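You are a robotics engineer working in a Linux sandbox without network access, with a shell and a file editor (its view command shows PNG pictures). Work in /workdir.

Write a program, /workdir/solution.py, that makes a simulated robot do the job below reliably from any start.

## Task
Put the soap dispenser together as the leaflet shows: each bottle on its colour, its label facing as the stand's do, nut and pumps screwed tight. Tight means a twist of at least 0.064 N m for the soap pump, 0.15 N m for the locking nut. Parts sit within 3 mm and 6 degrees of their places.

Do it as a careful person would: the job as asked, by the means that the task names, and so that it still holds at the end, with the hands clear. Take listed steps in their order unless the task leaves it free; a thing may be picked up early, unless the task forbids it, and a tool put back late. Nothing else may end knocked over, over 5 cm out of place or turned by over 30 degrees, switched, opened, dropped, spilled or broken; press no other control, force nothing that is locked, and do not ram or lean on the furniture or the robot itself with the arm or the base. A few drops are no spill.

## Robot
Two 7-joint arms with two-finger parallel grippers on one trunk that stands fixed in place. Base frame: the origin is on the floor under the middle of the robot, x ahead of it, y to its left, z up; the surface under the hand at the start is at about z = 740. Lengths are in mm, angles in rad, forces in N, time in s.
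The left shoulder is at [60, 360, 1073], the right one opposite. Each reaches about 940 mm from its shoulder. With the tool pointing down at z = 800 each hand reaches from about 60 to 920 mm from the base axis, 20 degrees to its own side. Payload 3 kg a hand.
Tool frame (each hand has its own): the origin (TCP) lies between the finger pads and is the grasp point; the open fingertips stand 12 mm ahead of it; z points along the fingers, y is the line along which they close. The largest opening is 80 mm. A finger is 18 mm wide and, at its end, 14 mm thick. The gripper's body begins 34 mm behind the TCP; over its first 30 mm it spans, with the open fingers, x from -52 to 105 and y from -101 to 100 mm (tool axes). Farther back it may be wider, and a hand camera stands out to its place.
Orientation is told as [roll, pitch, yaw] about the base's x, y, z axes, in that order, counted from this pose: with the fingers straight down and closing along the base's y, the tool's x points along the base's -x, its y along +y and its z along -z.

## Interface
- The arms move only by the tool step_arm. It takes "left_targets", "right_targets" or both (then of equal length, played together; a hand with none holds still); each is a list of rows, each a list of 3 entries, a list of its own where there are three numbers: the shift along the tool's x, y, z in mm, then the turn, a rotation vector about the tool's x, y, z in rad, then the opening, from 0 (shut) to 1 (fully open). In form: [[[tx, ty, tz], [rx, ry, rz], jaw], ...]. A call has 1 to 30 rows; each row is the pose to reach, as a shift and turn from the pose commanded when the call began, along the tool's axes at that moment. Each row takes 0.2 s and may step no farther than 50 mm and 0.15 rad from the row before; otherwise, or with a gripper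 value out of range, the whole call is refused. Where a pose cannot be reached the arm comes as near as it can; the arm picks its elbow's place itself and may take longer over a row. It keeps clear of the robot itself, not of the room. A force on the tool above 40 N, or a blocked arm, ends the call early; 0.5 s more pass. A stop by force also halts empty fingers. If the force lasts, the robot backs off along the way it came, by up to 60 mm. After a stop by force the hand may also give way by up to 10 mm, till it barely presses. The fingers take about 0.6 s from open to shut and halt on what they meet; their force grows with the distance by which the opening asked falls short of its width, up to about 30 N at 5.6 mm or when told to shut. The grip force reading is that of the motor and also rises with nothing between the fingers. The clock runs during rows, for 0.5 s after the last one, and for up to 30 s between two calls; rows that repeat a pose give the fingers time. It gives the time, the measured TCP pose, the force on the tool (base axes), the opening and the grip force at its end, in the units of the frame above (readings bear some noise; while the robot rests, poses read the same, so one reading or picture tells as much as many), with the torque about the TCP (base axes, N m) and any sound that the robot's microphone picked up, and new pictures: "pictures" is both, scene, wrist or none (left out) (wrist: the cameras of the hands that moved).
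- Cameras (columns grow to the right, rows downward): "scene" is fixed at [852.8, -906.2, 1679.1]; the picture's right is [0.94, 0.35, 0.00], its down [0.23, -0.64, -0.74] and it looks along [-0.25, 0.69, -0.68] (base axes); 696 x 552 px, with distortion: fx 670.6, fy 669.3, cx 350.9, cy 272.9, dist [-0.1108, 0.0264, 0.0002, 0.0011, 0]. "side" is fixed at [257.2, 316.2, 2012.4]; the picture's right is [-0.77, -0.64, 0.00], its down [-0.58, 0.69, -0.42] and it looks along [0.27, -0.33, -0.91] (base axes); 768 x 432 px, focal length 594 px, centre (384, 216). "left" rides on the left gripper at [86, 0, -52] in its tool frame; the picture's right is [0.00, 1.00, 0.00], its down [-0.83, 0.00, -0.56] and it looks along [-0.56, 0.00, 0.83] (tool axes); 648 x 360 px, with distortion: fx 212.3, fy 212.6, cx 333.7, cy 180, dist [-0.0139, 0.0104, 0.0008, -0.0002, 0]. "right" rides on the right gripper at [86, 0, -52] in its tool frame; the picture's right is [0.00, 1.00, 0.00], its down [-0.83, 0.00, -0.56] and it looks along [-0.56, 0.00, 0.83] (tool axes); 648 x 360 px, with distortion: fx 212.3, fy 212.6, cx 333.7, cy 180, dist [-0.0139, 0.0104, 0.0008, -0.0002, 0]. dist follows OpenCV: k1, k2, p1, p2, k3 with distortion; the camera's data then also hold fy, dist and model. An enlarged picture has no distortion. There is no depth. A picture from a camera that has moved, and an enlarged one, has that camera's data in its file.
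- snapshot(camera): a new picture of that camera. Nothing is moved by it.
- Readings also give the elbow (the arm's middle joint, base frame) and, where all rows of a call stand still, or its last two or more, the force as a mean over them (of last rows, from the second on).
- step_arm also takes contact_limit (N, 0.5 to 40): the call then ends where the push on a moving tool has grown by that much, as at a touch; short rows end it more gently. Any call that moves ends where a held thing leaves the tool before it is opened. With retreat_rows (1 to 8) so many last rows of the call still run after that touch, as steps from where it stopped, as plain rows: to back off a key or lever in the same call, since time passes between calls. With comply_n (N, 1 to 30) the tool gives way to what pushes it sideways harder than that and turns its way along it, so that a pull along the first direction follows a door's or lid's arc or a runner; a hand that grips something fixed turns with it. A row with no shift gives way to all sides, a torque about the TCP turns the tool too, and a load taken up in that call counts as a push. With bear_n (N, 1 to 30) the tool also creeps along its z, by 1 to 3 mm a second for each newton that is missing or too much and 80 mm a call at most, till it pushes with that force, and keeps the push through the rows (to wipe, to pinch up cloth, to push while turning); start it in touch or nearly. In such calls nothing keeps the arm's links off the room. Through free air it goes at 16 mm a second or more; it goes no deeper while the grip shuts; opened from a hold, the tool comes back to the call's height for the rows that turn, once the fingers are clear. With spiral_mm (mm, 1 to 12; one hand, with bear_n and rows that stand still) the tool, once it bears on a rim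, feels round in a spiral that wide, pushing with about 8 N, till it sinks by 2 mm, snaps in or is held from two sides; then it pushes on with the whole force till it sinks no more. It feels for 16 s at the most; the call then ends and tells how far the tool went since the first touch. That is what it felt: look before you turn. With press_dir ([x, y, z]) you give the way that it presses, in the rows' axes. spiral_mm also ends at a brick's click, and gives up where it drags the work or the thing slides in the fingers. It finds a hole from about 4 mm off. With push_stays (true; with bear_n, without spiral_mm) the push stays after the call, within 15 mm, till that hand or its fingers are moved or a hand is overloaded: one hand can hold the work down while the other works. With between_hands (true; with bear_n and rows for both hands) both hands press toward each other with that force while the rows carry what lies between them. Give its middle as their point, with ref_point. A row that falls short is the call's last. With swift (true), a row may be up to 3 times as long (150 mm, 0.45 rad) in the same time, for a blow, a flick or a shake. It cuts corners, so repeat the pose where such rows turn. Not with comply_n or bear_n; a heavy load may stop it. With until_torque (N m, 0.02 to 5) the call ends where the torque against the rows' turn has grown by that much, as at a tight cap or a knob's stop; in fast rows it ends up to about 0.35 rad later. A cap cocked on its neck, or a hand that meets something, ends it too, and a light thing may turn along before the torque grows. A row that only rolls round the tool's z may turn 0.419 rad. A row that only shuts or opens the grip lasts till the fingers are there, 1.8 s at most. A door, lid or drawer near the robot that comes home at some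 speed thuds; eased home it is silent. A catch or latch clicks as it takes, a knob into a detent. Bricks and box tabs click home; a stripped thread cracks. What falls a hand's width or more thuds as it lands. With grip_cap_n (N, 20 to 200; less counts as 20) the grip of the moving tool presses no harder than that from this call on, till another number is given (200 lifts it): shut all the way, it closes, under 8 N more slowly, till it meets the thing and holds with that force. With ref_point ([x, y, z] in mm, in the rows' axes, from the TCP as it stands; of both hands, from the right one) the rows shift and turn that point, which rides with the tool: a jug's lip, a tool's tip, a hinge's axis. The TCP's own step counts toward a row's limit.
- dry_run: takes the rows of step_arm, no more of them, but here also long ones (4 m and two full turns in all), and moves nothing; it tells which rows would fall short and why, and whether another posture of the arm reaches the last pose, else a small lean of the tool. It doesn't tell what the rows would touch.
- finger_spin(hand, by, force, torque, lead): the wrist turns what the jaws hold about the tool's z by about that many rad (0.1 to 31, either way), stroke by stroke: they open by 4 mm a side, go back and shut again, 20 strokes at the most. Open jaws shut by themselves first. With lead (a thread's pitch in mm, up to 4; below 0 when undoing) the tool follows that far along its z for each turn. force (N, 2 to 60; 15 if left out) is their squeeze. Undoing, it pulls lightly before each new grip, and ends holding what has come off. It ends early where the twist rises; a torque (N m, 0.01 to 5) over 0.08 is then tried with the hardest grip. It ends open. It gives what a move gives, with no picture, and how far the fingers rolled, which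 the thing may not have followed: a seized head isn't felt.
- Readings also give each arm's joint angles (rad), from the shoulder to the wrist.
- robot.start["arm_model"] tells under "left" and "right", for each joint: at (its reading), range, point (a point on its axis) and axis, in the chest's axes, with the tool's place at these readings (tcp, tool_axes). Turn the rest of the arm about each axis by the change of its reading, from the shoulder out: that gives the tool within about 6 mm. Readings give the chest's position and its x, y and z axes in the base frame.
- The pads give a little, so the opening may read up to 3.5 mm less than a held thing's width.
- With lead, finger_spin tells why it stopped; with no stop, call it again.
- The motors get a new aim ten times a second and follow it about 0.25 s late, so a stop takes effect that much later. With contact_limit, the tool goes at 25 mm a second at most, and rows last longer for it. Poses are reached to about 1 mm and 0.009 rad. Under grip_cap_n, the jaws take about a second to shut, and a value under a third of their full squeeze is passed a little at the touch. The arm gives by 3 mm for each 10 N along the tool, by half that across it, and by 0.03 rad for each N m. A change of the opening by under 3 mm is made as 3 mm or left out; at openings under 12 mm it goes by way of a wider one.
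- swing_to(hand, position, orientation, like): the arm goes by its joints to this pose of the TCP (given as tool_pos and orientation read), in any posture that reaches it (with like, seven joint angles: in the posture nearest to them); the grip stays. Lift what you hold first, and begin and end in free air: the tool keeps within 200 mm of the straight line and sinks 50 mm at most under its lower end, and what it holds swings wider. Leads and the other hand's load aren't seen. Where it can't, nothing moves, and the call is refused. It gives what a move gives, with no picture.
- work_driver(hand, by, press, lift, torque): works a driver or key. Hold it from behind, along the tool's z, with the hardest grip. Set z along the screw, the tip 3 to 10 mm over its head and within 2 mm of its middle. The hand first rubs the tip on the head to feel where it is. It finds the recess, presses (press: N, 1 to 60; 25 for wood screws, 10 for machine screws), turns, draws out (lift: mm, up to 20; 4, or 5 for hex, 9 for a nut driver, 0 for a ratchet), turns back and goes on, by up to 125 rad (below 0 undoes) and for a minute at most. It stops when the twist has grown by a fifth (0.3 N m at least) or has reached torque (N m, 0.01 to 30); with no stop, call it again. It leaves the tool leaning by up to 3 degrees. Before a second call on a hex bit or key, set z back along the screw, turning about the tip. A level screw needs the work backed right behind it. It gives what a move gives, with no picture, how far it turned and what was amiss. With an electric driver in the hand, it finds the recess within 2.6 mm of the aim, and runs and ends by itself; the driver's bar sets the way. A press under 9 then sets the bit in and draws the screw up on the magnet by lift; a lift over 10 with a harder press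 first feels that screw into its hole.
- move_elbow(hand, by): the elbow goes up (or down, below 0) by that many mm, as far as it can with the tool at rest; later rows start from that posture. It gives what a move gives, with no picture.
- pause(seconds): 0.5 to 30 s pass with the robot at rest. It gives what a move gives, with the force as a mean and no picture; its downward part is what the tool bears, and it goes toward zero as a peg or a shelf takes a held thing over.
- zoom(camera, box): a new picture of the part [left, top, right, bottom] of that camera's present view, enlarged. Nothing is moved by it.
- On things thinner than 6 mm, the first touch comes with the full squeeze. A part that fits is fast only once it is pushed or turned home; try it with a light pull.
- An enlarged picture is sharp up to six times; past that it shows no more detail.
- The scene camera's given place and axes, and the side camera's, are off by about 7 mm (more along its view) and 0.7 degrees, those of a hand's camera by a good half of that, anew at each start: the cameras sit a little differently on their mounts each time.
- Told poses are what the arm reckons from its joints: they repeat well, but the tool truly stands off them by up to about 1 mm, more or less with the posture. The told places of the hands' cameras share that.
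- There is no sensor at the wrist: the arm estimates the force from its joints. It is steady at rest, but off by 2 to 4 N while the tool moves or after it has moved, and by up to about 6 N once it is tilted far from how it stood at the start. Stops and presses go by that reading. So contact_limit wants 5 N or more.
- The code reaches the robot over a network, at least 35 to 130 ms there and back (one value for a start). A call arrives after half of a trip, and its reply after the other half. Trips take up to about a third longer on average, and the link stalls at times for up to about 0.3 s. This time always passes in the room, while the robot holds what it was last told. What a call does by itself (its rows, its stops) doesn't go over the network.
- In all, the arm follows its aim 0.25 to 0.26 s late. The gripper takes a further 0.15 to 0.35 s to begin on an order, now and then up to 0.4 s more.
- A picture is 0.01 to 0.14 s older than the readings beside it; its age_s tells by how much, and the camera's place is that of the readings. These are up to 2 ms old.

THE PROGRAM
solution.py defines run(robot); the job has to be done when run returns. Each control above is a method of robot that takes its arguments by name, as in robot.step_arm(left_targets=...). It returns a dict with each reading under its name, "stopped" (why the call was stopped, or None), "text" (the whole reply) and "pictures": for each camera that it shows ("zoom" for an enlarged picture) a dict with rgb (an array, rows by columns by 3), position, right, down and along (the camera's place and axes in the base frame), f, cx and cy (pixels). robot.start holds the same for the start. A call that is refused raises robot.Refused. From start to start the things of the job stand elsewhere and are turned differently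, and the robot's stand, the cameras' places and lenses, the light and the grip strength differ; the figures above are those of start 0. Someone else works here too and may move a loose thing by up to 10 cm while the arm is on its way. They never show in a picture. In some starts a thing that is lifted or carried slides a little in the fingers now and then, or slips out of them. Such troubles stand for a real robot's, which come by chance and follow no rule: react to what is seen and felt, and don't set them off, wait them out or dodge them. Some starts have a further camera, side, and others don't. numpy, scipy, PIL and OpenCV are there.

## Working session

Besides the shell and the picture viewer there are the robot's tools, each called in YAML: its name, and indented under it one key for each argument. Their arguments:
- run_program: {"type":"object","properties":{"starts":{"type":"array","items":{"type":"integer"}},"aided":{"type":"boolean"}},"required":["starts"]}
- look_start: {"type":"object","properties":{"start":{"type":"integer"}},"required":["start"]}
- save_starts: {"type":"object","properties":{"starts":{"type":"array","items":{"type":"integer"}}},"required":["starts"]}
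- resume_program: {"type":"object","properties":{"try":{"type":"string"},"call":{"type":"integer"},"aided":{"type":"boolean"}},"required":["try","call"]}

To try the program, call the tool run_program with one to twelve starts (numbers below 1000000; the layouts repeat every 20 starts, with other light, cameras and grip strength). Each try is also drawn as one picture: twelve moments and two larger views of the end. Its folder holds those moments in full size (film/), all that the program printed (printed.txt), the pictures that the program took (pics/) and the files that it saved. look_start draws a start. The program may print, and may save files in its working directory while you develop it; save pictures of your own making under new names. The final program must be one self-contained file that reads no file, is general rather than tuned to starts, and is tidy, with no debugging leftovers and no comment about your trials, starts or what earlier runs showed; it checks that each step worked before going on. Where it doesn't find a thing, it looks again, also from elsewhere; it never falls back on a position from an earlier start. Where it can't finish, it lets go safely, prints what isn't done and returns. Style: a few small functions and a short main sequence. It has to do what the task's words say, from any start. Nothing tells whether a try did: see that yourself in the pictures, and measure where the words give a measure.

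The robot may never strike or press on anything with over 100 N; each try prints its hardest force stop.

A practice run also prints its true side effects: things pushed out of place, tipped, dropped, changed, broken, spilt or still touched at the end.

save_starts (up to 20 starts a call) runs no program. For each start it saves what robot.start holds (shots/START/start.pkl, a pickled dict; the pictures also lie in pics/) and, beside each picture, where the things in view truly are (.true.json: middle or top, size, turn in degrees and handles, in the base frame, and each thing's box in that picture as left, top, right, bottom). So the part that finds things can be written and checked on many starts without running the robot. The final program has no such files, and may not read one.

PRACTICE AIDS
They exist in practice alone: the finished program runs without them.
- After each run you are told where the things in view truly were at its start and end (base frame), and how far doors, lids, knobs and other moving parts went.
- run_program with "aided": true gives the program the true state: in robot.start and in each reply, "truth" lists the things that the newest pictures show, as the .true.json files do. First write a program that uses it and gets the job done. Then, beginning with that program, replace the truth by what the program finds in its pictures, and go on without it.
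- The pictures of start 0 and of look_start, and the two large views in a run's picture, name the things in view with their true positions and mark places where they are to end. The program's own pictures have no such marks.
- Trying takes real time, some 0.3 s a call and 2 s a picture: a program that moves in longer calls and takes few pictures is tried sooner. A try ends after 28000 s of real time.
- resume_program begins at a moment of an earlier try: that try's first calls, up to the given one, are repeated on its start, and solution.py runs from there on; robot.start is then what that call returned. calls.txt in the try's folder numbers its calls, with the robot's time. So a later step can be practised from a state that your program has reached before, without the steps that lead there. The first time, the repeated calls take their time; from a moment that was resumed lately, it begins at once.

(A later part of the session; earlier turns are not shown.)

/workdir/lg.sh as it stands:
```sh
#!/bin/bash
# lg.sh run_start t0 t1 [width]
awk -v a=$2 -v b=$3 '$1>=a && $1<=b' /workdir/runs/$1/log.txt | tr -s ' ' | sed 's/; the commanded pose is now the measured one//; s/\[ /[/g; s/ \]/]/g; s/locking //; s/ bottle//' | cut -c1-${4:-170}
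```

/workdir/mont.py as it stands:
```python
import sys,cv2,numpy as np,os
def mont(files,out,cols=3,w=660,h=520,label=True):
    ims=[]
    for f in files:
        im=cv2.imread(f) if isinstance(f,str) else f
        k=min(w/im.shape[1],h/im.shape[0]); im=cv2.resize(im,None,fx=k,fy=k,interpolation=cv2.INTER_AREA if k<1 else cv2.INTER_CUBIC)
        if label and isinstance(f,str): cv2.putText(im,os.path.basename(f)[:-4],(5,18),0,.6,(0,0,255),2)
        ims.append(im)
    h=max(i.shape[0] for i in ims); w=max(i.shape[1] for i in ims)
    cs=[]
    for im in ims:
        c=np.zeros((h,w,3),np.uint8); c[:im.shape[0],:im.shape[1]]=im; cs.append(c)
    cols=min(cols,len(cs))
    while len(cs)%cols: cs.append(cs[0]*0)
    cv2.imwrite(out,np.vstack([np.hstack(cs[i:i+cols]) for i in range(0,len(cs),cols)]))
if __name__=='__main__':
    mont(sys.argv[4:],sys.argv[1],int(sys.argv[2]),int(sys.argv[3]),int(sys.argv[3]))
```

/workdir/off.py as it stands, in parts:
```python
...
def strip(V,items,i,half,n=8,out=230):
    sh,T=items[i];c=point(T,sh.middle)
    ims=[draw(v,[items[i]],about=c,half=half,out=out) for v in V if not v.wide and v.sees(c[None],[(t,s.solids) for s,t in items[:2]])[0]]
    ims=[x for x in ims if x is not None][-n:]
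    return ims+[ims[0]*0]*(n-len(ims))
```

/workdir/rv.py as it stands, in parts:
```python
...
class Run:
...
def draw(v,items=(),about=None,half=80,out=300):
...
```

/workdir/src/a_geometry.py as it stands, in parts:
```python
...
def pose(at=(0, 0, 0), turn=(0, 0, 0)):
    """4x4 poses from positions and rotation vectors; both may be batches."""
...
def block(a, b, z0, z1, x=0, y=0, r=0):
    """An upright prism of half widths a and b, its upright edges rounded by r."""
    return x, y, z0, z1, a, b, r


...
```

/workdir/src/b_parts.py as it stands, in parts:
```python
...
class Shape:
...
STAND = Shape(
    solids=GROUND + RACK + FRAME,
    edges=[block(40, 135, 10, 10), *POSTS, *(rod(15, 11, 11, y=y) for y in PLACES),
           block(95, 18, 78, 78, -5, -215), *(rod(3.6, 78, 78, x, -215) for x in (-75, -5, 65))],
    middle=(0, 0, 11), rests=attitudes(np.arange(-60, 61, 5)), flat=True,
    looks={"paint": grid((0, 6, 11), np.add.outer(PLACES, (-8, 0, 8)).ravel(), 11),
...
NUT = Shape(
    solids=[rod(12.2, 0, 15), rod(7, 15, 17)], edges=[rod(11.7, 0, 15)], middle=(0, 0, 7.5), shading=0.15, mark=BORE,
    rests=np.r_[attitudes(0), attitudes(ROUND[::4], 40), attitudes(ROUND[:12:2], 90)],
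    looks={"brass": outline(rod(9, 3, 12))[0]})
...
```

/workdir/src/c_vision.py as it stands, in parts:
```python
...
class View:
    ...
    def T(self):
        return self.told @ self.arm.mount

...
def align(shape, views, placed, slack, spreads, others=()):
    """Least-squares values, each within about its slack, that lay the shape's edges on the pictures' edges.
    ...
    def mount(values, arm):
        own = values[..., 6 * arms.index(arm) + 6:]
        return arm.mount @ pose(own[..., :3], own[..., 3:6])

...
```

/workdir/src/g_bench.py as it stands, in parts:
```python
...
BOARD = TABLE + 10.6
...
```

run_program:
  starts: [20,21,22,23,24,25,27,28]
  aided: true

```text
start 20: the program ran to its end; ended at 1116 s after 827 calls; force stops 0; side effects: none; picture: runs/019_start20/film.png
truly, at the start (base frame, mm): yellow dispenser bottle middle [670.0, 245.0, 811.0], turned 125.0 degrees; blue dispenser bottle middle [376.0, -123.0, 761.0], turned 19.0 degrees; green dispenser bottle middle [746.0, 110.0, 811.0], turned -130.0 degrees; locking bar middle [535.0, -40.0, 758.0], turned -90.0 degrees; soap pump middle [769.0, -301.0, 754.0], turned 60.0 degrees; soap pump middle [662.0, -229.0, 812.0], turned -143.0 degrees; soap pump middle [604.0, -302.0, 764.0], turned 58.0 degrees; locking nut middle [461.0, -271.0, 748.0], turned 126.0 degrees; dispenser work board middle [625.0, -40.0, 784.0], turned -90.0 degrees; dispenser stand middle [655.0, -40.0, 813.0], turned -90.0 degrees; soap dispenser leaflet middle [891.0, -16.0, 873.0], turned -91.0 degrees
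truly, at the end (base frame, mm): yellow dispenser bottle middle [630.0, 112.0, 820.0], turned -77.0 degrees; blue dispenser bottle middle [644.0, 52.0, 820.0], turned -77.0 degrees; green dispenser bottle middle [657.0, -8.0, 820.0], turned -77.0 degrees; locking bar middle [644.0, 52.0, 856.0], turned -77.0 degrees; soap pump middle [765.0, -311.0, 754.0], turned 77.0 degrees; soap pump middle [534.0, -150.0, 763.0], turned 95.0 degrees; soap pump middle [604.0, -328.0, 763.0], turned 57.0 degrees; locking nut middle [670.0, -63.0, 872.0], turned 177.0 degrees
truly, parts that move: iron heat dial turns from 0 (shut) to 270 (open) degrees: 0 at the start, 0 to 0 on the way, 0 at the end
Stopped at the locking nut: stopped in row 2 (right hand): the held thing left the tool; the commanded pose is now the measured one. Not fitted: locking nut, pump, pump, pump.
t 1116.2 calls 827 mishaps 16

start 21: the program ran to its end; ended at 1633 s after 1362 calls; force stops 0; side effects: none; picture: runs/019_start21/film.png
truly, at the start (base frame, mm): yellow dispenser bottle middle [754.0, 143.0, 811.0], turned 128.0 degrees; blue dispenser bottle middle [696.0, 482.0, 761.0], turned -168.0 degrees; green dispenser bottle middle [875.0, 344.0, 763.0], turned -107.0 degrees; locking bar middle [535.0, 110.0, 758.0], turned -90.0 degrees; soap pump middle [762.0, -188.0, 764.0], turned -160.0 degrees; soap pump middle [617.0, -182.0, 764.0], turned -119.0 degrees; soap pump middle [400.0, -48.0, 753.0], turned 35.0 degrees; locking nut middle [482.0, -172.0, 759.0], turned -168.0 degrees; dispenser stand middle [655.0, 110.0, 813.0], turned -90.0 degrees; dispenser work board middle [625.0, 110.0, 784.0], turned -90.0 degrees; soap dispenser leaflet middle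 [895.0, 110.0, 873.0], turned -90.0 degrees
truly, at the end (base frame, mm): yellow dispenser bottle middle [634.0, 166.0, 821.0], turned -82.0 degrees; blue dispenser bottle middle [644.0, 105.0, 821.0], turned -82.0 degrees; green dispenser bottle middle [654.0, 43.0, 821.0], turned -81.0 degrees; locking bar middle [644.0, 104.0, 857.0], turned -81.0 degrees; soap pump middle [642.0, 103.0, 850.0], turned -54.0 degrees; soap pump middle [617.0, -182.0, 764.0], turned -120.0 degrees; soap pump middle [636.0, 162.0, 850.0], turned 23.0 degrees; locking nut middle [662.0, -12.0, 873.0], turned -158.0 degrees
truly, parts that move: iron heat dial turns from 0 (shut) to 270 (open) degrees: 0 at the start, 0 to 0 on the way, 0 at the end
Stopped at the pump: the pump isn't to be seen. Not fitted: pump, pump.
t 1633.1 calls 1362 mishaps 9

start 22: the program ran to its end; ended at 961 s after 724 calls; force stops 0; side effects: none; picture: runs/019_start22/film.png
truly, at the start (base frame, mm): yellow dispenser bottle middle [647.0, 180.0, 811.0], turned 117.0 degrees; blue dispenser bottle middle [776.0, 494.0, 761.0], turned 11.0 degrees; green dispenser bottle middle [837.0, 266.0, 811.0], turned 103.0 degrees; locking bar middle [631.0, -21.0, 758.0], turned -92.0 degrees; soap pump middle [748.0, -182.0, 753.0], turned -1.0 degrees; soap pump middle [750.0, -46.0, 764.0], turned 77.0 degrees; soap pump middle [819.0, -207.0, 753.0], turned -93.0 degrees; locking nut middle [827.0, 103.0, 759.0], turned -127.0 degrees; dispenser work board middle [725.0, 110.0, 784.0], turned -90.0 degrees; dispenser stand middle [755.0, 110.0, 813.0], turned -90.0 degrees
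truly, at the end (base frame, mm): yellow dispenser bottle middle [859.0, -39.0, 819.0], turned -178.0 degrees; blue dispenser bottle middle [797.0, -41.0, 819.0], turned -178.0 degrees; green dispenser bottle middle [736.0, -43.0, 820.0], turned -178.0 degrees; locking bar middle [798.0, -40.0, 855.0], turned -178.0 degrees; soap pump middle [747.0, -182.0, 753.0], turned -1.0 degrees; soap pump middle [477.0, 144.0, 753.0], turned -176.0 degrees; soap pump middle [597.0, -313.0, 749.0], turned -52.0 degrees; locking nut middle [680.0, -44.0, 872.0], turned 77.0 degrees
truly, parts that move: iron heat dial turns from 0 (shut) to 270 (open) degrees: 0 at the start, 0 to 0 on the way, 0 at the end
Stopped at the locking nut: the hand met something on its way to the locking nut. Not fitted: locking nut, pump, pump, pump.
t 961.1 calls 724 mishaps 11

start 23: the program ran to its end; ended at 681 s after 517 calls; force stops 0; side effects: none; picture: runs/019_start23/film.png
truly, at the start (base frame, mm): yellow dispenser bottle middle [588.0, 155.0, 811.0], turned -14.0 degrees; blue dispenser bottle middle [479.0, 165.0, 811.0], turned 177.0 degrees; green dispenser bottle middle [754.0, 146.0, 811.0], turned -66.0 degrees; locking bar middle [535.0, -90.0, 758.0], turned -90.0 degrees; soap pump middle [463.0, -233.0, 755.0], turned -179.0 degrees; soap pump middle [571.0, -381.0, 755.0], turned -9.0 degrees; soap pump middle [723.0, -1.0, 764.0], turned 132.0 degrees; locking nut middle [490.0, -338.0, 759.0], turned -5.0 degrees; dispenser work board middle [625.0, -90.0, 784.0], turned -90.0 degrees; dispenser stand middle [655.0, -90.0, 813.0], turned -90.0 degrees; soap dispenser leaflet middle [895.0, -90.0, 873.0], turned -90.0 degrees
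truly, at the end (base frame, mm): yellow dispenser bottle middle [653.0, -36.0, 821.0], turned -92.0 degrees; blue dispenser bottle middle [651.0, -98.0, 821.0], turned -92.0 degrees; green dispenser bottle middle [650.0, -160.0, 821.0], turned -92.0 degrees; locking bar middle [652.0, -98.0, 857.0], turned -92.0 degrees; soap pump middle [463.0, -233.0, 755.0], turned -179.0 degrees; soap pump middle [571.0, -381.0, 754.0], turned -4.0 degrees; soap pump middle [723.0, -1.0, 764.0], turned 131.0 degrees; locking nut middle [659.0, -194.0, 877.0], turned -13.0 degrees
truly, parts that move: iron heat dial turns from 0 (shut) to 270 (open) degrees: 0 at the start, 0 to 0 on the way, 0 at the end
Stopped at the locking nut: the locking nut doesn't go in. Not fitted: locking nut, pump, pump, pump.
t 680.7 calls 517 mishaps 2

start 24: the program ran to its end; ended at 784 s after 553 calls; force stops 0; side effects: none; picture: runs/019_start24/film.png
truly, at the start (base frame, mm): yellow dispenser bottle middle [659.0, 220.0, 811.0], turned 171.0 degrees; blue dispenser bottle middle [657.0, 152.0, 811.0], turned -110.0 degrees; green dispenser bottle middle [748.0, 226.0, 811.0], turned -83.0 degrees; locking bar middle [535.0, -40.0, 758.0], turned -90.0 degrees; soap pump middle [482.0, -263.0, 764.0], turned 99.0 degrees; soap pump middle [696.0, -211.0, 764.0], turned 89.0 degrees; soap pump middle [725.0, -323.0, 754.0], turned 39.0 degrees; locking nut middle [642.0, -323.0, 759.0], turned -112.0 degrees; dispenser work board middle [625.0, -40.0, 784.0], turned -90.0 degrees; dispenser stand middle [655.0, -40.0, 813.0], turned -90.0 degrees
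truly, at the end (base frame, mm): yellow dispenser bottle middle [622.0, 156.0, 821.0], turned -85.0 degrees; blue dispenser bottle middle [626.0, 95.0, 821.0], turned -85.0 degrees; green dispenser bottle middle [632.0, 33.0, 821.0], turned -85.0 degrees; locking bar middle [627.0, 95.0, 856.0], turned -85.0 degrees; soap pump middle [482.0, -263.0, 763.0], turned 98.0 degrees; soap pump middle [695.0, -210.0, 763.0], turned 88.0 degrees; soap pump middle [725.0, -324.0, 754.0], turned 39.0 degrees; locking nut middle [637.0, -23.0, 872.0], turned -92.0 degrees
Stopped at the locking nut: stopped in row 2 (left hand): the held thing left the tool; the commanded pose is now the measured one. Not fitted: locking nut, pump, pump, pump.
t 784.0 calls 553 mishaps 9

start 25: the program ran to its end; ended at 1101 s after 780 calls; force stops 1, the hardest at 40 N; side effects: none; picture: runs/019_start25/film.png
truly, at the start (base frame, mm): yellow dispenser bottle middle [670.0, 379.0, 761.0], turned 103.0 degrees; blue dispenser bottle middle [521.0, 288.0, 811.0], turned 83.0 degrees; green dispenser bottle middle [651.0, 294.0, 811.0], turned -17.0 degrees; locking bar middle [513.0, -20.0, 758.0], turned -70.0 degrees; soap pump middle [617.0, -266.0, 764.0], turned -112.0 degrees; soap pump middle [493.0, -247.0, 764.0], turned 157.0 degrees; soap pump middle [787.0, -284.0, 753.0], turned -47.0 degrees; locking nut middle [460.0, -187.0, 748.0], turned -168.0 degrees; dispenser work board middle [625.0, 10.0, 784.0], turned -90.0 degrees; dispenser stand middle [655.0, 10.0, 813.0], turned -90.0 degrees
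truly, at the end (base frame, mm): yellow dispenser bottle middle [653.0, 18.0, 838.0], turned -91.0 degrees; blue dispenser bottle middle [652.0, -41.0, 856.0], turned -91.0 degrees; green dispenser bottle middle [650.0, -100.0, 874.0], turned -91.0 degrees; locking bar middle [653.0, -32.0, 890.0], turned -91.0 degrees; soap pump middle [622.0, -279.0, 764.0], turned -122.0 degrees; soap pump middle [483.0, -254.0, 764.0], turned 148.0 degrees; soap pump middle [787.0, -284.0, 753.0], turned -47.0 degrees; locking nut middle [649.0, -140.0, 940.0], turned -139.0 degrees
truly, parts that move: iron heat dial turns from 0 (shut) to 270 (open) degrees: 0 at the start, 0 to 0 on the way, 0 at the end
Stopped at the locking nut: the hand met something on its way to the locking nut. Not fitted: locking nut, pump, pump, pump.
t 1101.3 calls 780 mishaps 14

start 27: the program ran to its end; ended at 959 s after 660 calls; force stops 0; side effects: none; picture: runs/019_start27/film.png
truly, at the start (base frame, mm): yellow dispenser bottle middle [638.0, 361.0, 811.0], turned 51.0 degrees; blue dispenser bottle middle [815.0, 396.0, 811.0], turned -38.0 degrees; green dispenser bottle middle [526.0, 337.0, 811.0], turned 47.0 degrees; locking bar middle [585.0, 110.0, 758.0], turned -90.0 degrees; soap pump middle [772.0, -81.0, 812.0], turned 166.0 degrees; soap pump middle [489.0, 3.0, 752.0], turned 157.0 degrees; soap pump middle [747.0, -171.0, 764.0], turned -103.0 degrees; locking nut middle [790.0, 13.0, 759.0], turned -172.0 degrees; dispenser stand middle [705.0, 110.0, 813.0], turned -90.0 degrees; dispenser work board middle [675.0, 110.0, 784.0], turned -90.0 degrees
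truly, at the end (base frame, mm): yellow dispenser bottle middle [705.0, 172.0, 821.0], turned -90.0 degrees; blue dispenser bottle middle [705.0, 110.0, 821.0], turned -90.0 degrees; green dispenser bottle middle [705.0, 47.0, 821.0], turned -90.0 degrees; locking bar middle [705.0, 110.0, 857.0], turned -90.0 degrees; soap pump middle [763.0, -29.0, 764.0], turned 178.0 degrees; soap pump middle [490.0, 3.0, 753.0], turned 157.0 degrees; soap pump middle [747.0, -171.0, 764.0], turned -104.0 degrees; locking nut middle [389.0, -209.0, 748.0], turned 37.0 degrees
truly, parts that move: iron heat dial turns from 0 (shut) to 270 (open) degrees: 0 at the start, 0 to 0 on the way, 0 at the end
Stopped at the locking nut: stopped in row 3 (left hand): the held thing left the tool; the commanded pose is now the measured one. Not fitted: locking nut, pump, pump, pump.
t 959.0 calls 660 mishaps 5

start 28: the program ran to its end; ended at 781 s after 583 calls; force stops 0; side effects: none; picture: runs/019_start28/film.png
truly, at the start (base frame, mm): yellow dispenser bottle middle [561.0, 248.0, 811.0], turned -1.0 degrees; blue dispenser bottle middle [671.0, 241.0, 811.0], turned 94.0 degrees; green dispenser bottle middle [521.0, 180.0, 811.0], turned 112.0 degrees; locking bar middle [506.0, -82.0, 758.0], turned 116.0 degrees; soap pump middle [812.0, -142.0, 754.0], turned 57.0 degrees; soap pump middle [581.0, -328.0, 764.0], turned 110.0 degrees; soap pump middle [629.0, -238.0, 812.0], turned 11.0 degrees; locking nut middle [788.0, -283.0, 748.0], turned 49.0 degrees; dispenser work board middle [625.0, -40.0, 784.0], turned -90.0 degrees; dispenser stand middle [655.0, -40.0, 813.0], turned -90.0 degrees; soap dispenser leaflet middle [899.0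, 71.0, 873.0], turned -91.0 degrees
truly, at the end (base frame, mm): yellow dispenser bottle middle [708.0, 9.0, 820.0], turned -100.0 degrees; blue dispenser bottle middle [697.0, -51.0, 820.0], turned -100.0 degrees; green dispenser bottle middle [686.0, -113.0, 820.0], turned -100.0 degrees; locking bar middle [696.0, -51.0, 856.0], turned 80.0 degrees; soap pump middle [812.0, -142.0, 754.0], turned 57.0 degrees; soap pump middle [610.0, -447.0, 753.0], turned 126.0 degrees; soap pump middle [562.0, -245.0, 763.0], turned 168.0 degrees; locking nut middle [675.0, -167.0, 872.0], turned -5.0 degrees
truly, parts that move: iron heat dial turns from 0 (shut) to 270 (open) degrees: 0 at the start, 0 to 0 on the way, 0 at the end
Stopped at the locking nut: stopped in row 4 (right hand): the held thing left the tool; the commanded pose is now the measured one. Not fitted: locking nut, pump, pump, pump.
t 780.6 calls 583 mishaps 12
```

```bash
cd /workdir
cat > sm.py <<'EOF'
import sys,re,glob
for d in sorted(glob.glob(f'runs/{sys.argv[1]}*')):
    o=d.split('start')[1]+':'
    for l in open(d+'/log.txt'):
        l=l.replace('locking ','').replace(' bottle','');w=l.split()
        if len(w)<2: continue
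        if len(sys.argv)>2 and w[0].isdigit() and int(w[0])>int(sys.argv[2]): break
        if w[1]=='plan' and w[7]!='None': o+=f" {w[0]}{w[2][:2]}{'>' if w[3]=='fit' else '~'}{w[7][0]}{w[8][1:]}"
        if w[1]=='MISHAP':
            m=l.split('MISHAP')[1];k=[b for a,b in(('left the tool','SLIP'),("where it was",'MOVED'),('has slipped','slid'),('met something','MET'),('get hold','NOHOLD'),('go in','NOTIN'),('get tight','NOTTIGHT'),('be seen','UNSEEN')) if a in m]
            o+=f" !{w[0]}"+(k[0] if k else '('+m.strip()[:70]+')')
        if w[1]=='TIGHTEN': o+=' T' if w[2]=='True' else ' t-'
        if w[1]=='INSTALL' and w[3]=='True': o+='.'
        if 'Traceback' in l: o+=' CRASH'
    print(o)
EOF
python3 sm.py 019
```

```text
20: 83ye>l42. 124bl~l42 156bl>l42 209bl>r22 !251NOTIN !268MOVED 286bl~r42 !313slid !317slid 342bl~r42 377bl~l42 !390MOVED 408bl~r42 450bl>r42 496bl>l22. 559gr>l42. 622ba>l52. 660nu>r24 t- T T T T 842nu>r24 !853SLIP 870nu>r24 !886SLIP 903nu>r24 !919SLIP 939nu>r24 !958slid !963SLIP 983nu>r24 !998SLIP 1018nu>r24 !1037SLIP 1052nu>r24 !1071slid !1074slid 1092nu>r24 !1108SLIP !1112SLIP
21: 122gr~l42 161ye>l42 210ye>l42. 248bl~l42 282bl>l42. 328gr~l42 364gr>l42 408gr>l22. 455ba>l52. 487nu>l24 t- t- t- T. 690pu>l30 !720slid 763pu>r30 T. 856pu~r30 890pu>r30 T !968MOVED !1077UNSEEN !1140UNSEEN !1205UNSEEN !1359UNSEEN !1423UNSEEN !1534UNSEEN !1624UNSEEN
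22: 91nu~l24 125pu~r41 !143MOVED 159pu~r45 !199MOVED 222ye>l42 258ye>l42. 308bl~l42 345bl>l42. 387gr>l42. 434ba>l52. 466nu>r24 T 589nu>r24 !611NOTIN !622MOVED 639nu>l24 !668slid 691nu~r24 !714SLIP 728pu~r13 !751slid !756slid 791pu~r41 884nu>r24 !891MOVED 938nu~r24 !952MET !956MET
23: 90ye>r42. 131bl>r42. 176gr>l42. 238ba>l52. 276nu>r24 314nu>r24 336nu>r24 365nu>r24 396nu>r24 428nu>r24 452nu>r24 493nu>r24 !514NOTIN 544nu>r24 589nu>r24 615nu>r24 637nu>r24 !678NOTIN
24: 37ye>l42. 112bl>l42. 165gr>l42. 226ba>l52. 265nu>r24 T T 431nu>r24 !442SLIP 490nu>r24 !517slid !520SLIP 568nu>r24 588nu>r24 !599SLIP 622nu>r24 !649SLIP 673nu>r24 !696SLIP 713nu~l24 !735MET 756nu~l24 !778SLIP !781SLIP
25: 91ye>l42 130ye>l42 174ye>l42. 213bl>l42 !230SLIP 248bl>r42 !271SLIP 296bl>l42 !315SLIP 333bl>l22 !349SLIP 368bl>l22 !387SLIP 405bl~l42 442bl>l42. 490gr>l42. 548ba>l52. 589nu>l24 T 704nu>r24 !723SLIP 740nu>r24 !758SLIP 783nu>r24 !817NOTIN !822(stopped in row 2 (right hand): the force on the tool passed its limit ) 842nu~l24 !860MET 879nu~r24 !895MET 918nu~r24 !936MET 961nu~r24 1000nu~r24 !1019MET !1091MET
27: 40nu~l24 103ye>l42. 138bl>l42. 182gr>l42 235gr>l22 281gr>l22 334gr>l22 385gr>l22 !429NOTIN !447MOVED 464gr>l22 !507NOTIN 542gr>l22. 592ba>l52. 626nu>l24 !640SLIP !950SLIP
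28: 39ye>l42. 115bl>l42. 156gr>r42. 210ba>l52. 249nu>r24 !267MET 289nu>r24 t- T 426nu>r24 452nu>r24 !473NOTIN !485MOVED 503nu>r24 !521SLIP 537nu>r24 !554SLIP 574nu>r24 !595SLIP 612nu>r24 !629SLIP 648nu>r24 !664SLIP 683nu>r24 !701SLIP 721nu>r24 !738SLIP 757nu>r24 !774SLIP !778SLIP
```

```bash
cd /workdir && ./lg.sh 019_start24 265 432 175 | grep -v 'step_ 1[0-9] \|step_ 1 .*w 2[34]' | sed 's/F \[[^]]*\] //' | head -60
```

```text
265 . 208 l step_ 2 [654.6 -41. 947.1] e [-0.4 -0.1 -0.1] Tz -0.2 w 60.5 j7 -1.0
265 refit withdraw bar v [98, 99] share 0.78 [667.5 -40.5 864.4] tilt0 yaw-0 d[-0.4 0.1 -0.7] r[0.2 -0.2 -0.1] TRUE [655.0, -40.0, 857.0] y-90 t0
265 orient [667.5 -40.5 864.4] tilt0 yaw-0 sure 1.00
265 INSTALL bar True
265 plan nut fit 24 cpu 0.3 right w24 tilt18>20 off[0. 0. 0. 0. 0. 0.] cost 7.2 to [654.2 -158.6 878.1] tilt0 yaw30
266 . 210 r step_ 1 [330.7 -560.1 1079.7] e [0.7 -0.1 -0.3] Tz 0.05 w 32.6 j7 -1.1
269 . 211 l swing 0 [603. 371.5 1080.4] e [-0.4 0.3 -0.5] Tz -0.08 w 60.5 j7 -1.1
271 . 212 l swing 0 [330.7 559.7 1080.] e [0.7 -0.3 0.] Tz -0.14 w 60.5 j7 -1.1
274 . 213 r swing 0 [640. -325.7 950.2] e [-0.4 -0.1 0.3] Tz -0.07 w 32.6 j7 -1.6
274 refit close_in nut v [100] share 0.56 [640.8 -324.7 759.1] tilt3 yaw4 d[0.2 -1.3 0.4] r[3.2 0.3 -0.5] TRUE [642.0, -323.0, 759.0] y-112 t0
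278 refit close_in nut v [100, 101] share 0.59 [640.7 -325.5 760.8] tilt2 yaw3 d[-0.1 -0.8 1.8] r[-0.4 -1.9 -1.2] TRUE [642.0, -323.0, 759.0] y-112 t0
279 . 217 r step_ 1 [639.1 -328.9 815.7] e [-1. -0.7 0.1] Tz -0.04 w 32.6 j7 -1.8
281 . 218 r step_ 9 contact_limit [639.9 -328.9 772.4] e [-0.2 -0.7 0.1] Tz 0.12 w 32.6 j7 -1.8
284 . 220 r step_ 3 [639.7 -328.2 817.1] e [-0.4 0. -0.2] Tz -0.01 w 24.0 j7 -1.8
286 . 221 r step_ 5 [640.2 -328.1 954.] e [0.1 0.1 -0.2] Tz -0.14 w 24.0 j7 -1.6
287 . 222 r swing 0 [654.9 -160.9 953.7] e [0.1 0.9 -0.4] Tz -0.12 w 24.0 j7 -1.8
287 inhand nut v 102 share 0.51 [0.2 0.4 -0.5 -0. 6.5 -0.] [654.3 -159.4 942.2] tilt7 yaw30 TRUE [654.0, -155.0, 941.0] y-86 t2
288 . 224 r step_ 2 [655.2 -161. 934.5] e [0.1 0.3 0.2] Tz -0.18 w 24.0 j7 -1.9
288 inhand nut v 103 share 0.51 [-0.1 -0.2 -0.3 0.2 1.3 -0.1] [654.4 -158.3 923.2] tilt0 yaw30 TRUE [654.0, -154.0, 922.0] y-86 t5
292 inhand nut v 104 share 0.49 [-0.6 0.4 -1. -0.2 3.2 0.1] [654.4 -159.2 885.4] tilt3 yaw30 TRUE [654.0, -154.0, 884.0] y-87 t3
296 . 229 r step_ 3 spiral_mm [655.7 -163.4 890.2] e [0.2 -2.1 -5.4] Tz -0.1 w 23.5 j7 -1.9 the right tool went since the first touch: [0.2, -2.1, -5.4] stopp
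297 . 230 r step_ 1 [655.6 -163.4 890.2] e [-0.1 0. 0.] Tz -0.1 w 32.6 j7 -1.9
299 . 231 r step_ 4 [658.2 -177. 916.4] e [0.3 -0.2 -0.5] Tz -0.21 w 32.6 j7 -1.9
299 . 232 r step_ 1 [657.9 -176.9 936.1] e [0. -0.1 -0.8] Tz -0.11 w 32.6 j7 -1.9
300 . 234 r step_ 1 [657.9 -176.8 949.] e [0. 0. -0.5] Tz -0.07 w 32.6 j7 -1.9
300 refit withdraw nut v [105, 106] share 0.56 [654.7 -160.7 880.3] tilt2 yaw28 d[0.1 0.6 0.4] r[3.3 -2. -2.2] TRUE [655.0, -158.0, 879.0] y-91 t0
300 orient [654.7 -160.7 880.3] tilt2 yaw28 sure 0.77
302 . 236 r step_ 1 [658. -176.8 949.3] e [0.1 0. -0.2] Tz -0.09 w 37.7 j7 -1.9
303 . 237 r swing 0 [654.5 -160.4 946.6] e [-0.2 0.3 -0.4] Tz 0.06 w 37.7 j7 -2.6
303 refit close_in nut v [107] share 0.61 [656.9 -159.3 882.5] tilt1 yaw29 d[2.3 1.4 2.2] r[-0.1 1.1 1.4] TRUE [655.0, -158.0, 879.0] y-91 t0
304 . 239 r step_ 2 [656.8 -159.1 935.7] e [-0.1 0.2 0.2] Tz 0.1 w 37.7 j7 -2.6
304 refit close_in nut v [107, 108] share 0.58 [657. -159.2 881.8] tilt1 yaw33 d[0.1 0.1 -0.7] r[-0.5 0. 3.5] TRUE [655.0, -158.0, 879.0] y-91 t0
305 . 241 r step_ 1 [656.8 -158.9 935.2] e [-0.2 0.3 -0.3] Tz 0.1 w 37.7 j7 -2.7
383 . 267 r step_ 1 [656. -159. 883.8] e [-1.3 -0.3 0.1] Tz 0.15 w 22.8 j7 -0.9
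384 . 268 r step_ 1 [656. -159.1 883.8] e [-1.3 -0.4 0.1] Tz 0.18 w 22.8 j7 -0.9
384 . 269 r step_ 1 [656.1 -159. 883.8] e [-1.2 -0.3 0.1] Tz 0.27 w 22.8 j7 -0.8
386 . 270 r step_ 1 [656.1 -159.1 883.9] e [-1.2 -0.4 0.2] Tz 0.05 w 37.9 j7 -0.8
386 TIGHTEN True
387 . 271 r step_ 4 [657.3 -158.9 914.] e [-0.1 -0.2 0.3] Tz -0.09 w 37.9 j7 -0.8
388 . 272 r step_ 1 [657. -159. 934.] e [-0.4 -0.3 0.3] Tz 0.11 w 37.9 j7 -0.8
389 . 274 r step_ 1 [656.5 -159.1 947.1] e [-0.9 -0.4 -0.] Tz 0.06 w 37.9 j7 -0.8
389 refit withdraw nut v [109, 110] share 0.6 [653.6 -160.9 875.2] tilt1 yaw32 d[-3.4 -1.7 3.1] r[-0.7 1.7 -1.1] TRUE [656.0, -159.0, 873.0] y-97 t0
389 orient [653.6 -160.9 875.2] tilt1 yaw32 sure 0.84
389 screwed nut False TRUE [656.0, -159.0, 873.0] y-97 t0
389 INSTALL nut False
390 . 276 r step_ 1 [656.6 -159. 947.2] e [-0.8 -0.3 0.1] Tz 0.03 w 37.9 j7 -0.8
393 . 277 r swing 0 [654.3 -161.1 947.] e [0.7 -0.2 0.] Tz 0.06 w 37.9 j7 -2.6
393 refit close_in nut v [111] share 0.52 [658.1 -160.4 876.8] tilt2 yaw33 d[4.5 0.5 1.6] r[-0.6 -1.6 1.7] TRUE [656.0, -159.0, 873.0] y-97 t0
395 . 279 r step_ 2 [658. -160. 929.9] e [-0.1 0.4 0.1] Tz 0.14 w 37.9 j7 -2.7
395 refit close_in nut v [111, 112] share 0.53 [658.6 -160.3 877.1] tilt2 yaw35 d[0.4 0.1 0.3] r[0.2 -0.8 1.9] TRUE [656.0, -159.0, 873.0] y-97 t0
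396 . 281 r step_ 1 [659. -160.6 929.9] e [0.4 -0.3 0.1] Tz -0.03 w 37.9 j7 -2.7
398 . 282 r step_ 9 contact_limit [658.6 -160.1 885.2] e [0. 0.2 0.1] Tz 0.0 w 37.9 j7 -2.7
426 . 298 r step_ 1 [658.5 -161.2 884.] e [0. -1.3 0.3] Tz 0.23 w 22.8 j7 -2.4
426 . 299 r step_ 1 [658.4 -161.3 884.] e [-0.1 -1.4 0.3] Tz 0.05 w 22.8 j7 -2.3
427 . 300 r step_ 1 [658.2 -161.3 884.1] e [-0.3 -1.4 0.4] Tz 0.36 w 22.8 j7 -2.3
428 . 301 r step_ 1 [658.5 -159.8 883.9] e [0. 0.1 0.2] Tz 0.06 w 37.9 j7 -2.3
428 TIGHTEN True
429 . 302 r step_ 4 [658.4 -160.3 913.8] e [-0.4 -0.4 0.1] Tz -0.05 w 37.9 j7 -2.3
430 . 303 r step_ 1 [658. -160.1 932.9] e [-0.8 -0.2 -0.8] Tz 0.08 w 37.9 j7 -2.3
431 . 305 r step_ 1 [658.1 -160.3 946.9] e [-0.7 -0.4 -0.4] Tz -0.03 w 37.9 j7 -2.3
```

```bash
cd /workdir && grep -h calibrate runs/019*/log.txt | cut -c1-70; ./lg.sh 019_start27 182 335 165 | grep -v ' \. ' | grep -v close_in | head -32
```

```text
40 calibrate [655.4 -40.3 750.6] tilt0 yaw0 d[1.1 3.8 0. ] r[-0.   0. 
41 calibrate [655.5 110.2 750.6] tilt0 yaw-0 d[ 2.7 -3.6  0. ] r[-0.  
42 calibrate [755.3 110.  750.6] tilt0 yaw0 d[-6.9 -0.   0. ] r[-0.  0
41 calibrate [655.3 -89.8 750.6] tilt0 yaw-0 d[ 7.8 12.1 -0. ] r[-0.  
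37 calibrate [654.4 -40.6 750.6] tilt0 yaw-0 d[5.4 1.6 0. ] r[-0.   0.
42 calibrate [655.5   9.5 750.6] tilt0 yaw-0 d[-0.9  3.  -0. ] r[-0.  
40 calibrate [705.6 109.9 750.6] tilt0 yaw0 d[-4.4 -0.9 -0. ] r[-0.   
39 calibrate [655.8 -40.5 750.6] tilt0 yaw0 d[ 7.4 -3.4 -0. ] r[-0.   
182 spot blue True 0.37 [705.6 110.9 811.9] tilt0 yaw1 cpu 2.0
182 orient [705.6 110.9 811.9] tilt0 yaw1 sure 0.20
182 INSTALL blue True
182 plan green fit 1 cpu 0.4 left w42 tilt0>0 off[0. 0. 0. 0. 0. 0.] cost 5.3 to [705.6 47.9 811.] tilt0 yaw0
206 inhand green v 75 share 0.6 [0.2 0.9 -0.2 0.5 -0.1 -0.1] [705.6 48. 985.1] tilt0 yaw0 TRUE [705.0, 48.0, 995.0] y-90 t1
209 inhand green v 76 share 0.54 [0.2 1.2 -0.3 0.6 -0.2 -0.1] [705.4 48.3 855.9] tilt0 yaw-0 TRUE [705.0, 49.0, 865.0] y-90 t1
218 refit withdraw green v [77, 78] share 0.62 [705.4 49. 812.7] tilt2 yaw-0 d[-0.2 1.4 0.1] r[1.5 -0. -0.3] TRUE [705.0, 48.0, 821.0] y-90 t0
218 orient [705.4 49. 812.7] tilt2 yaw-0 sure 0.00
222 orient [705.4 49. 812.7] tilt2 yaw-0 sure 0.11
222 SEARCH green
235 spot green True 0.4 [705.1 47.7 812.1] tilt0 yaw-180 cpu 2.3
235 orient [705.1 47.7 812.1] tilt0 yaw-90 sure 0.03
235 INSTALL green False
235 plan green fit 1 cpu 0.4 left w22 tilt0>0 off[0. 0. 0. 0. 0. 0.] cost 8.7 to [705.6 47.9 811.] tilt0 yaw0
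253 inhand green v 92 share 0.58 [-0.1 1.2 -0.1 0.4 -2.8 0.7] [705.6 44.3 985.5] tilt3 yaw-1 TRUE [705.0, 45.0, 995.0] y0 t4
256 inhand green v 93 share 0.59 [-1. -0.3 0.4 0.1 2.3 -0.] [705.3 48.8 856.3] tilt2 yaw-0 TRUE [705.0, 47.0, 866.0] y0 t1
265 refit withdraw green v [94, 95] share 0.62 [705.6 49.6 812.1] tilt2 yaw1 d[0.4 2.5 0.2] r[1.9 -0.4 1.3] TRUE [705.0, 48.0, 821.0] y1 t0
265 orient [705.6 49.6 812.1] tilt2 yaw1 sure 0.00
268 orient [705.6 49.6 812.1] tilt2 yaw91 sure 0.00
268 SEARCH green
281 spot green True 0.4 [705.2 48.4 812.] tilt0 yaw2 cpu 2.7
281 orient [705.2 48.4 812.] tilt0 yaw92 sure 0.66
281 INSTALL green False
281 plan green fit 1 cpu 0.4 left w22 tilt0>0 off[0. 0. 0. 0. 0. 0.] cost 9.3 to [705.6 47.9 811.] tilt0 yaw0
301 inhand green v 109 share 0.55 [-0.2 0.6 0.8 -0.3 -1.3 1.1] [704.1 47. 985.] tilt1 yaw-1 TRUE [704.0, 48.0, 994.0] y-94 t2
304 inhand green v 110 share 0.56 [-0.1 0.2 -0.1 0.1 0.3 0.6] [705.5 47.5 856.3] tilt0 yaw-0 TRUE [705.0, 49.0, 866.0] y-93 t1
308 inhand green v 111 share 0.59 [-0.1 0.4 -0.5 0. 0.9 0.5] [707. 46.8 829.5] tilt1 yaw-0 TRUE [706.0, 48.0, 839.0] y-93 t1
316 refit withdraw green v [112, 113] share 0.6 [708.6 47.7 812.5] tilt4 yaw-1 d[1.8 1.1 0.8] r[0.8 -2.5 -2.4] TRUE [705.0, 48.0, 821.0] y-91 t0
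316 orient [708.6 47.7 812.5] tilt4 yaw-1 sure 0.00
322 orient [708.6 47.7 812.5] tilt4 yaw-1 sure 0.09
322 SEARCH green
334 spot green True 0.41 [705. 48.3 812.] tilt0 yaw-90 cpu 2.7
```

```bash
cd /workdir && grep -h calibrate runs/019*/log.txt | sed 's/.*r\[[^]]*\]//; s/array//g'; cat > t15.py <<'EOF'
from rv import *
ims=[]
R=Run('019_start27');ims+=[draw(R[79],[],out=426)]
R=Run('019_start24');ims+=[draw(R[i],[(NUT,pose((655,-158,870.5)))],out=426) for i in(106,108)]
W=[i for i in range(1,45) if R.D['views'][i]['wide'] and R.D['views'][i]['hand']=='right'];print(W)
ims+=[draw(R[i],[(STAND,pose((655,-40,BOARD)))],(655,-100,780),190,426)[:426] for i in W[-5:]]
ims.append(0*ims[-1])
cv2.imwrite('o.png',np.vstack([np.hstack(ims[k:k+3]) for k in(0,3,6)]))
EOF
python3 t15.py
```

```text
 0.75 [([ 0.4, -0.5,  1.9]), ([-1.6, -0.1,  0.7])] 10
 0.76 [([-0.7, -3. ,  2.1]), ([-1.9, -1.3, -0.9])] 10
 0.77 [([ 1.5, -1.6,  0.4]), ([4.5, 1. , 3.7])] 10
 0.76 [([5.5, 3.2, 7.4]), ([ 0.9,  5.7, -6.6])] 10
 0.75 [([-0.7,  3.3, 10. ]), ([1.2, 5.5, 6.4])] 10
 0.77 [([ 2.9, -1.4, -5.9]), ([ 1.7,  1.3, -2.3])] 10
 0.76 [([ 1.1, -4.3,  2.9]), ([ 1.4, -0.5, -8. ])] 10
 0.77 [([-1.1,  4.4, -5.2]), ([-0.5,  0.5,  3.5])] 10
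[22, 27, 32, 37, 42]
```

View /workdir/o.png

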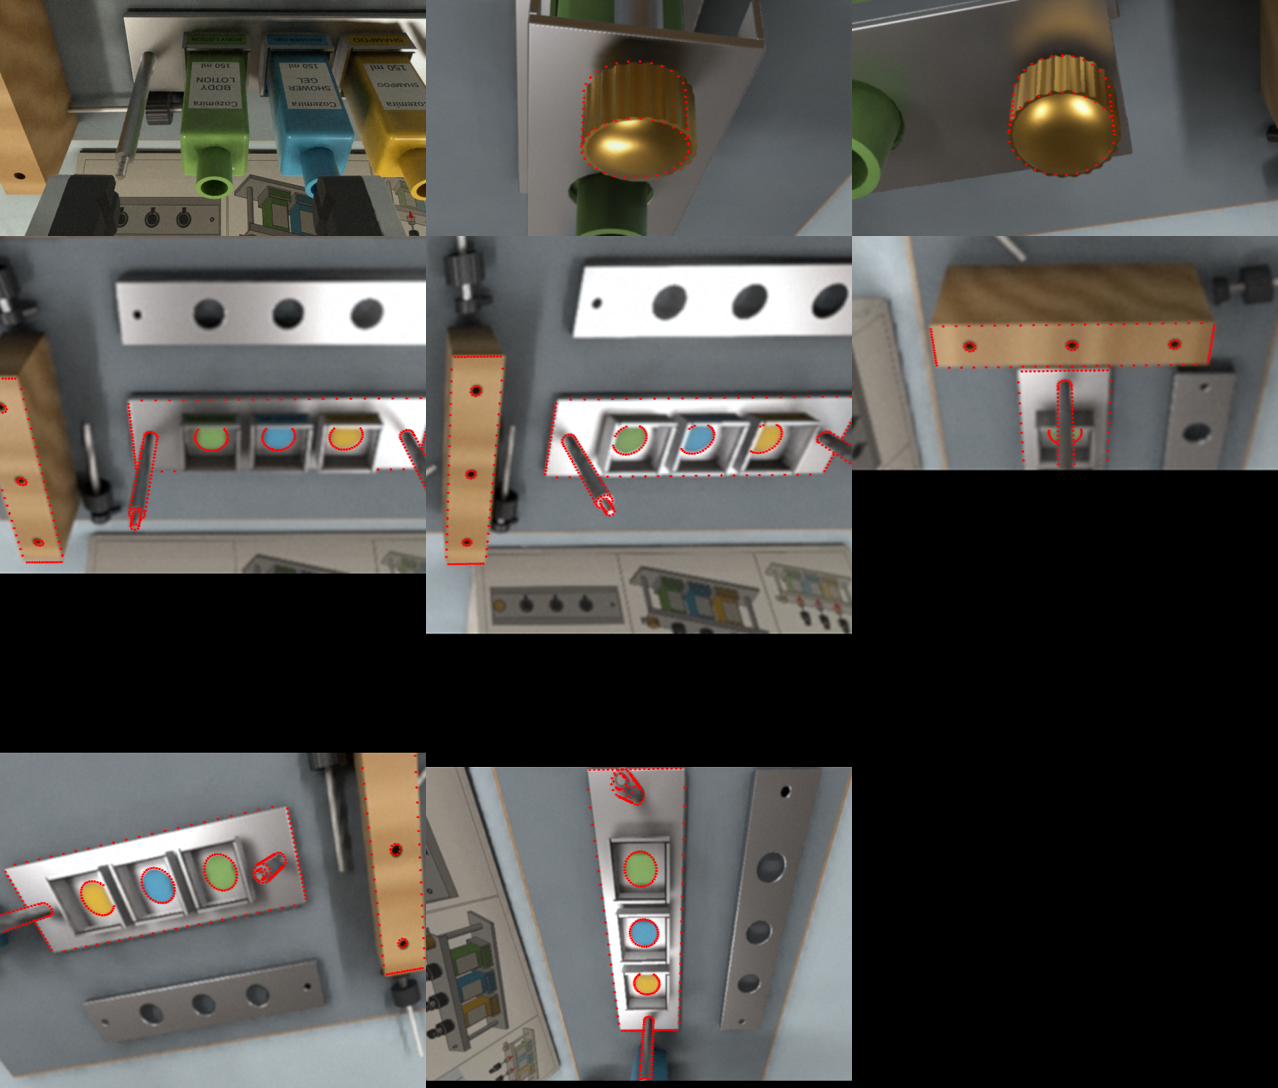

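```bash
cd /workdir && cat t13.py
```

```text
from off import *
DOWN=spun(Y,np.pi)
def pads(w,a=8.7,y0=.3,y1=9.5,z0=-6,z1=8.3):
    f=[block(a,(y1-y0)/2,z0,z1,y=s*(w/2+(y0+y1)/2)) for s in(-1,1)];return Shape(f,f,(0,0,0),{},None)
out=[];ims=[]
for k in range(20):
    V,arms,S=calibrated(k,lambda l:l['box']==[172,180,496,360])
    for a in arms:
        W=[v for v in V if v.arm is a]
        tool=lambda v:pose(v.l['pos'],Rotation.from_euler('xyz',v.l['ori']).as_rotvec())@DOWN
        sh=pads(80)
        st,share=align(sh,W,lambda s,v:(tool(v)@pose(s[...,:3]),v.T),(3,3,3),(3,2,1.5,1,.7,.5,.4,.3,.2))
        out.append([*st,share,*a.mount[:3,3]])
        if k in(0,6) and a is arms[0]: ims.append(draw(W[0],[(sh,tool(W[0])@pose(st))],about=tool(W[0])[:3,3],half=62,out=900)[320:560])
out=np.array(out);print(out.mean(0),out.std(0));print(out[[0,1,12,13,14,15]]);print(abs(out-out.mean(0)).max(0))
mont(ims,'v/a.png',2,900,240)
```

```bash
cd /workdir && cat > t15.py <<'EOF'
from rv import *
def pads(w,a=8.7,y0=.3,y1=9.5,z0=-6,z1=8.3):
    f=[block(a,(y1-y0)/2,z0,z1,y=s*(w/2+(y0+y1)/2)) for s in(-1,1)];return Shape(f,f,(0,0,0),{},None)
TR={20:(655,-40),21:(655,110),22:(755,110),23:(655,-90),24:(655,-40),25:(655,10),27:(705,110),28:(655,-40)}
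ims=[]
for k in TR:
    R=Run(f'019_start{k}')
    for h in('left','right'):
        I=[i for i in range(1,43) if R.D['views'][i]['hand']==h];V=[R[i] for i in I];W=[v for v in V if v.wide]
        for v in V: v.hand=[]
        st,share=align(pads(80),V[:10],lambda s,v:(v.d['tool']@pose(s[...,:3]),v.T),(3,3,3),(3,2,1.5,1,.7,.5,.4,.3,.2))
        print(k,h[0],'mount',V[0].arm.mount[:3,3],'fingers in cam',st@V[0].d['tool'][:3,:3].T@V[0].T[:3,:3],'tool',st,round(share,2),round(V[0].f/1.5,1))
        if k in(24,20) and h=='right': ims+=[draw(V[i],[(pads(80),V[i].d['tool']@pose(st))],out=640) for i in(2,4)]
cv2.imwrite('o.png',np.vstack([np.hstack(ims[k:k+2]) for k in(0,2)]))
EOF
python3 t15.py; cat runs/019_start24/pics/$(ls runs/019_start24/pics | grep zoom.json | head -1) | head -c 900; ls runs/019_start24/pics | head -5
```

```text
20 l mount [ 0.38 -0.55  1.9 ] fingers in cam [0. 0. 0.] tool [0. 0. 0.] 0.0 211.1
20 r mount [-1.64 -0.14  0.73] fingers in cam [0. 0. 0.] tool [0. 0. 0.] 0.0 211.1
21 l mount [-0.67 -2.95  2.1 ] fingers in cam [0. 0. 0.] tool [0. 0. 0.] 0.0 211.1
21 r mount [-1.86 -1.33 -0.9 ] fingers in cam [0. 0. 0.] tool [0. 0. 0.] 0.0 211.1
22 l mount [ 1.48 -1.62  0.37] fingers in cam [0. 0. 0.] tool [0. 0. 0.] 0.0 211.1
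22 r mount [4.48 1.04 3.69] fingers in cam [0. 0. 0.] tool [0. 0. 0.] 0.0 211.1
23 l mount [5.55 3.16 7.37] fingers in cam [0. 0. 0.] tool [0. 0. 0.] 0.0 211.1
23 r mount [ 0.88  5.74 -6.6 ] fingers in cam [-0.92 -0.15  0.58] tool [-0.2  -0.92  0.57] 0.54 211.1
24 l mount [-0.68  3.27  9.98] fingers in cam [0. 0. 0.] tool [0. 0. 0.] 0.0 211.1
24 r mount [1.21 5.51 6.36] fingers in cam [0. 0. 0.] tool [0. 0. 0.] 0.0 211.1
25 l mount [ 2.9  -1.36 -5.88] fingers in cam [0. 0. 0.] tool [0. 0. 0.] 0.0 211.1
25 r mount [ 1.74  1.28 -2.26] fingers in cam [0. 0. 0.] tool [0. 0. 0.] 0.0 211.1
27 l mount [ 1.07 -4.3   2.9 ] fingers in cam [0. 0. 0.] tool [0. 0. 0.] 0.0 211.1
27 r mount [ 1.41 -0.51 -8.03] fingers in cam [0. 0. 0.] tool [0. 0. 0.] 0.0 211.1
28 l mount [-1.07  4.41 -5.17] fingers in cam [ 0.49 -0.53  0.77] tool [0.01 0.49 0.93] 0.54 211.1
28 r mount [-0.53  0.46  3.52] fingers in cam [0. 0. 0.] tool [0. 0. 0.] 0.0 211.1
{"position": [399.6, 59.2, 1160.5], "right": [-0.0017, 1.0, -0.0021], "down": [0.8285, 0.0025, 0.56], "along": [0.56, -0.0009, -0.8285], "f": 316.6, "cx": 324.7, "cy": 269.8, "age_s": 0.116}000_left.json
000_left.png
000_right.json
000_right.png
000_scene.json
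```

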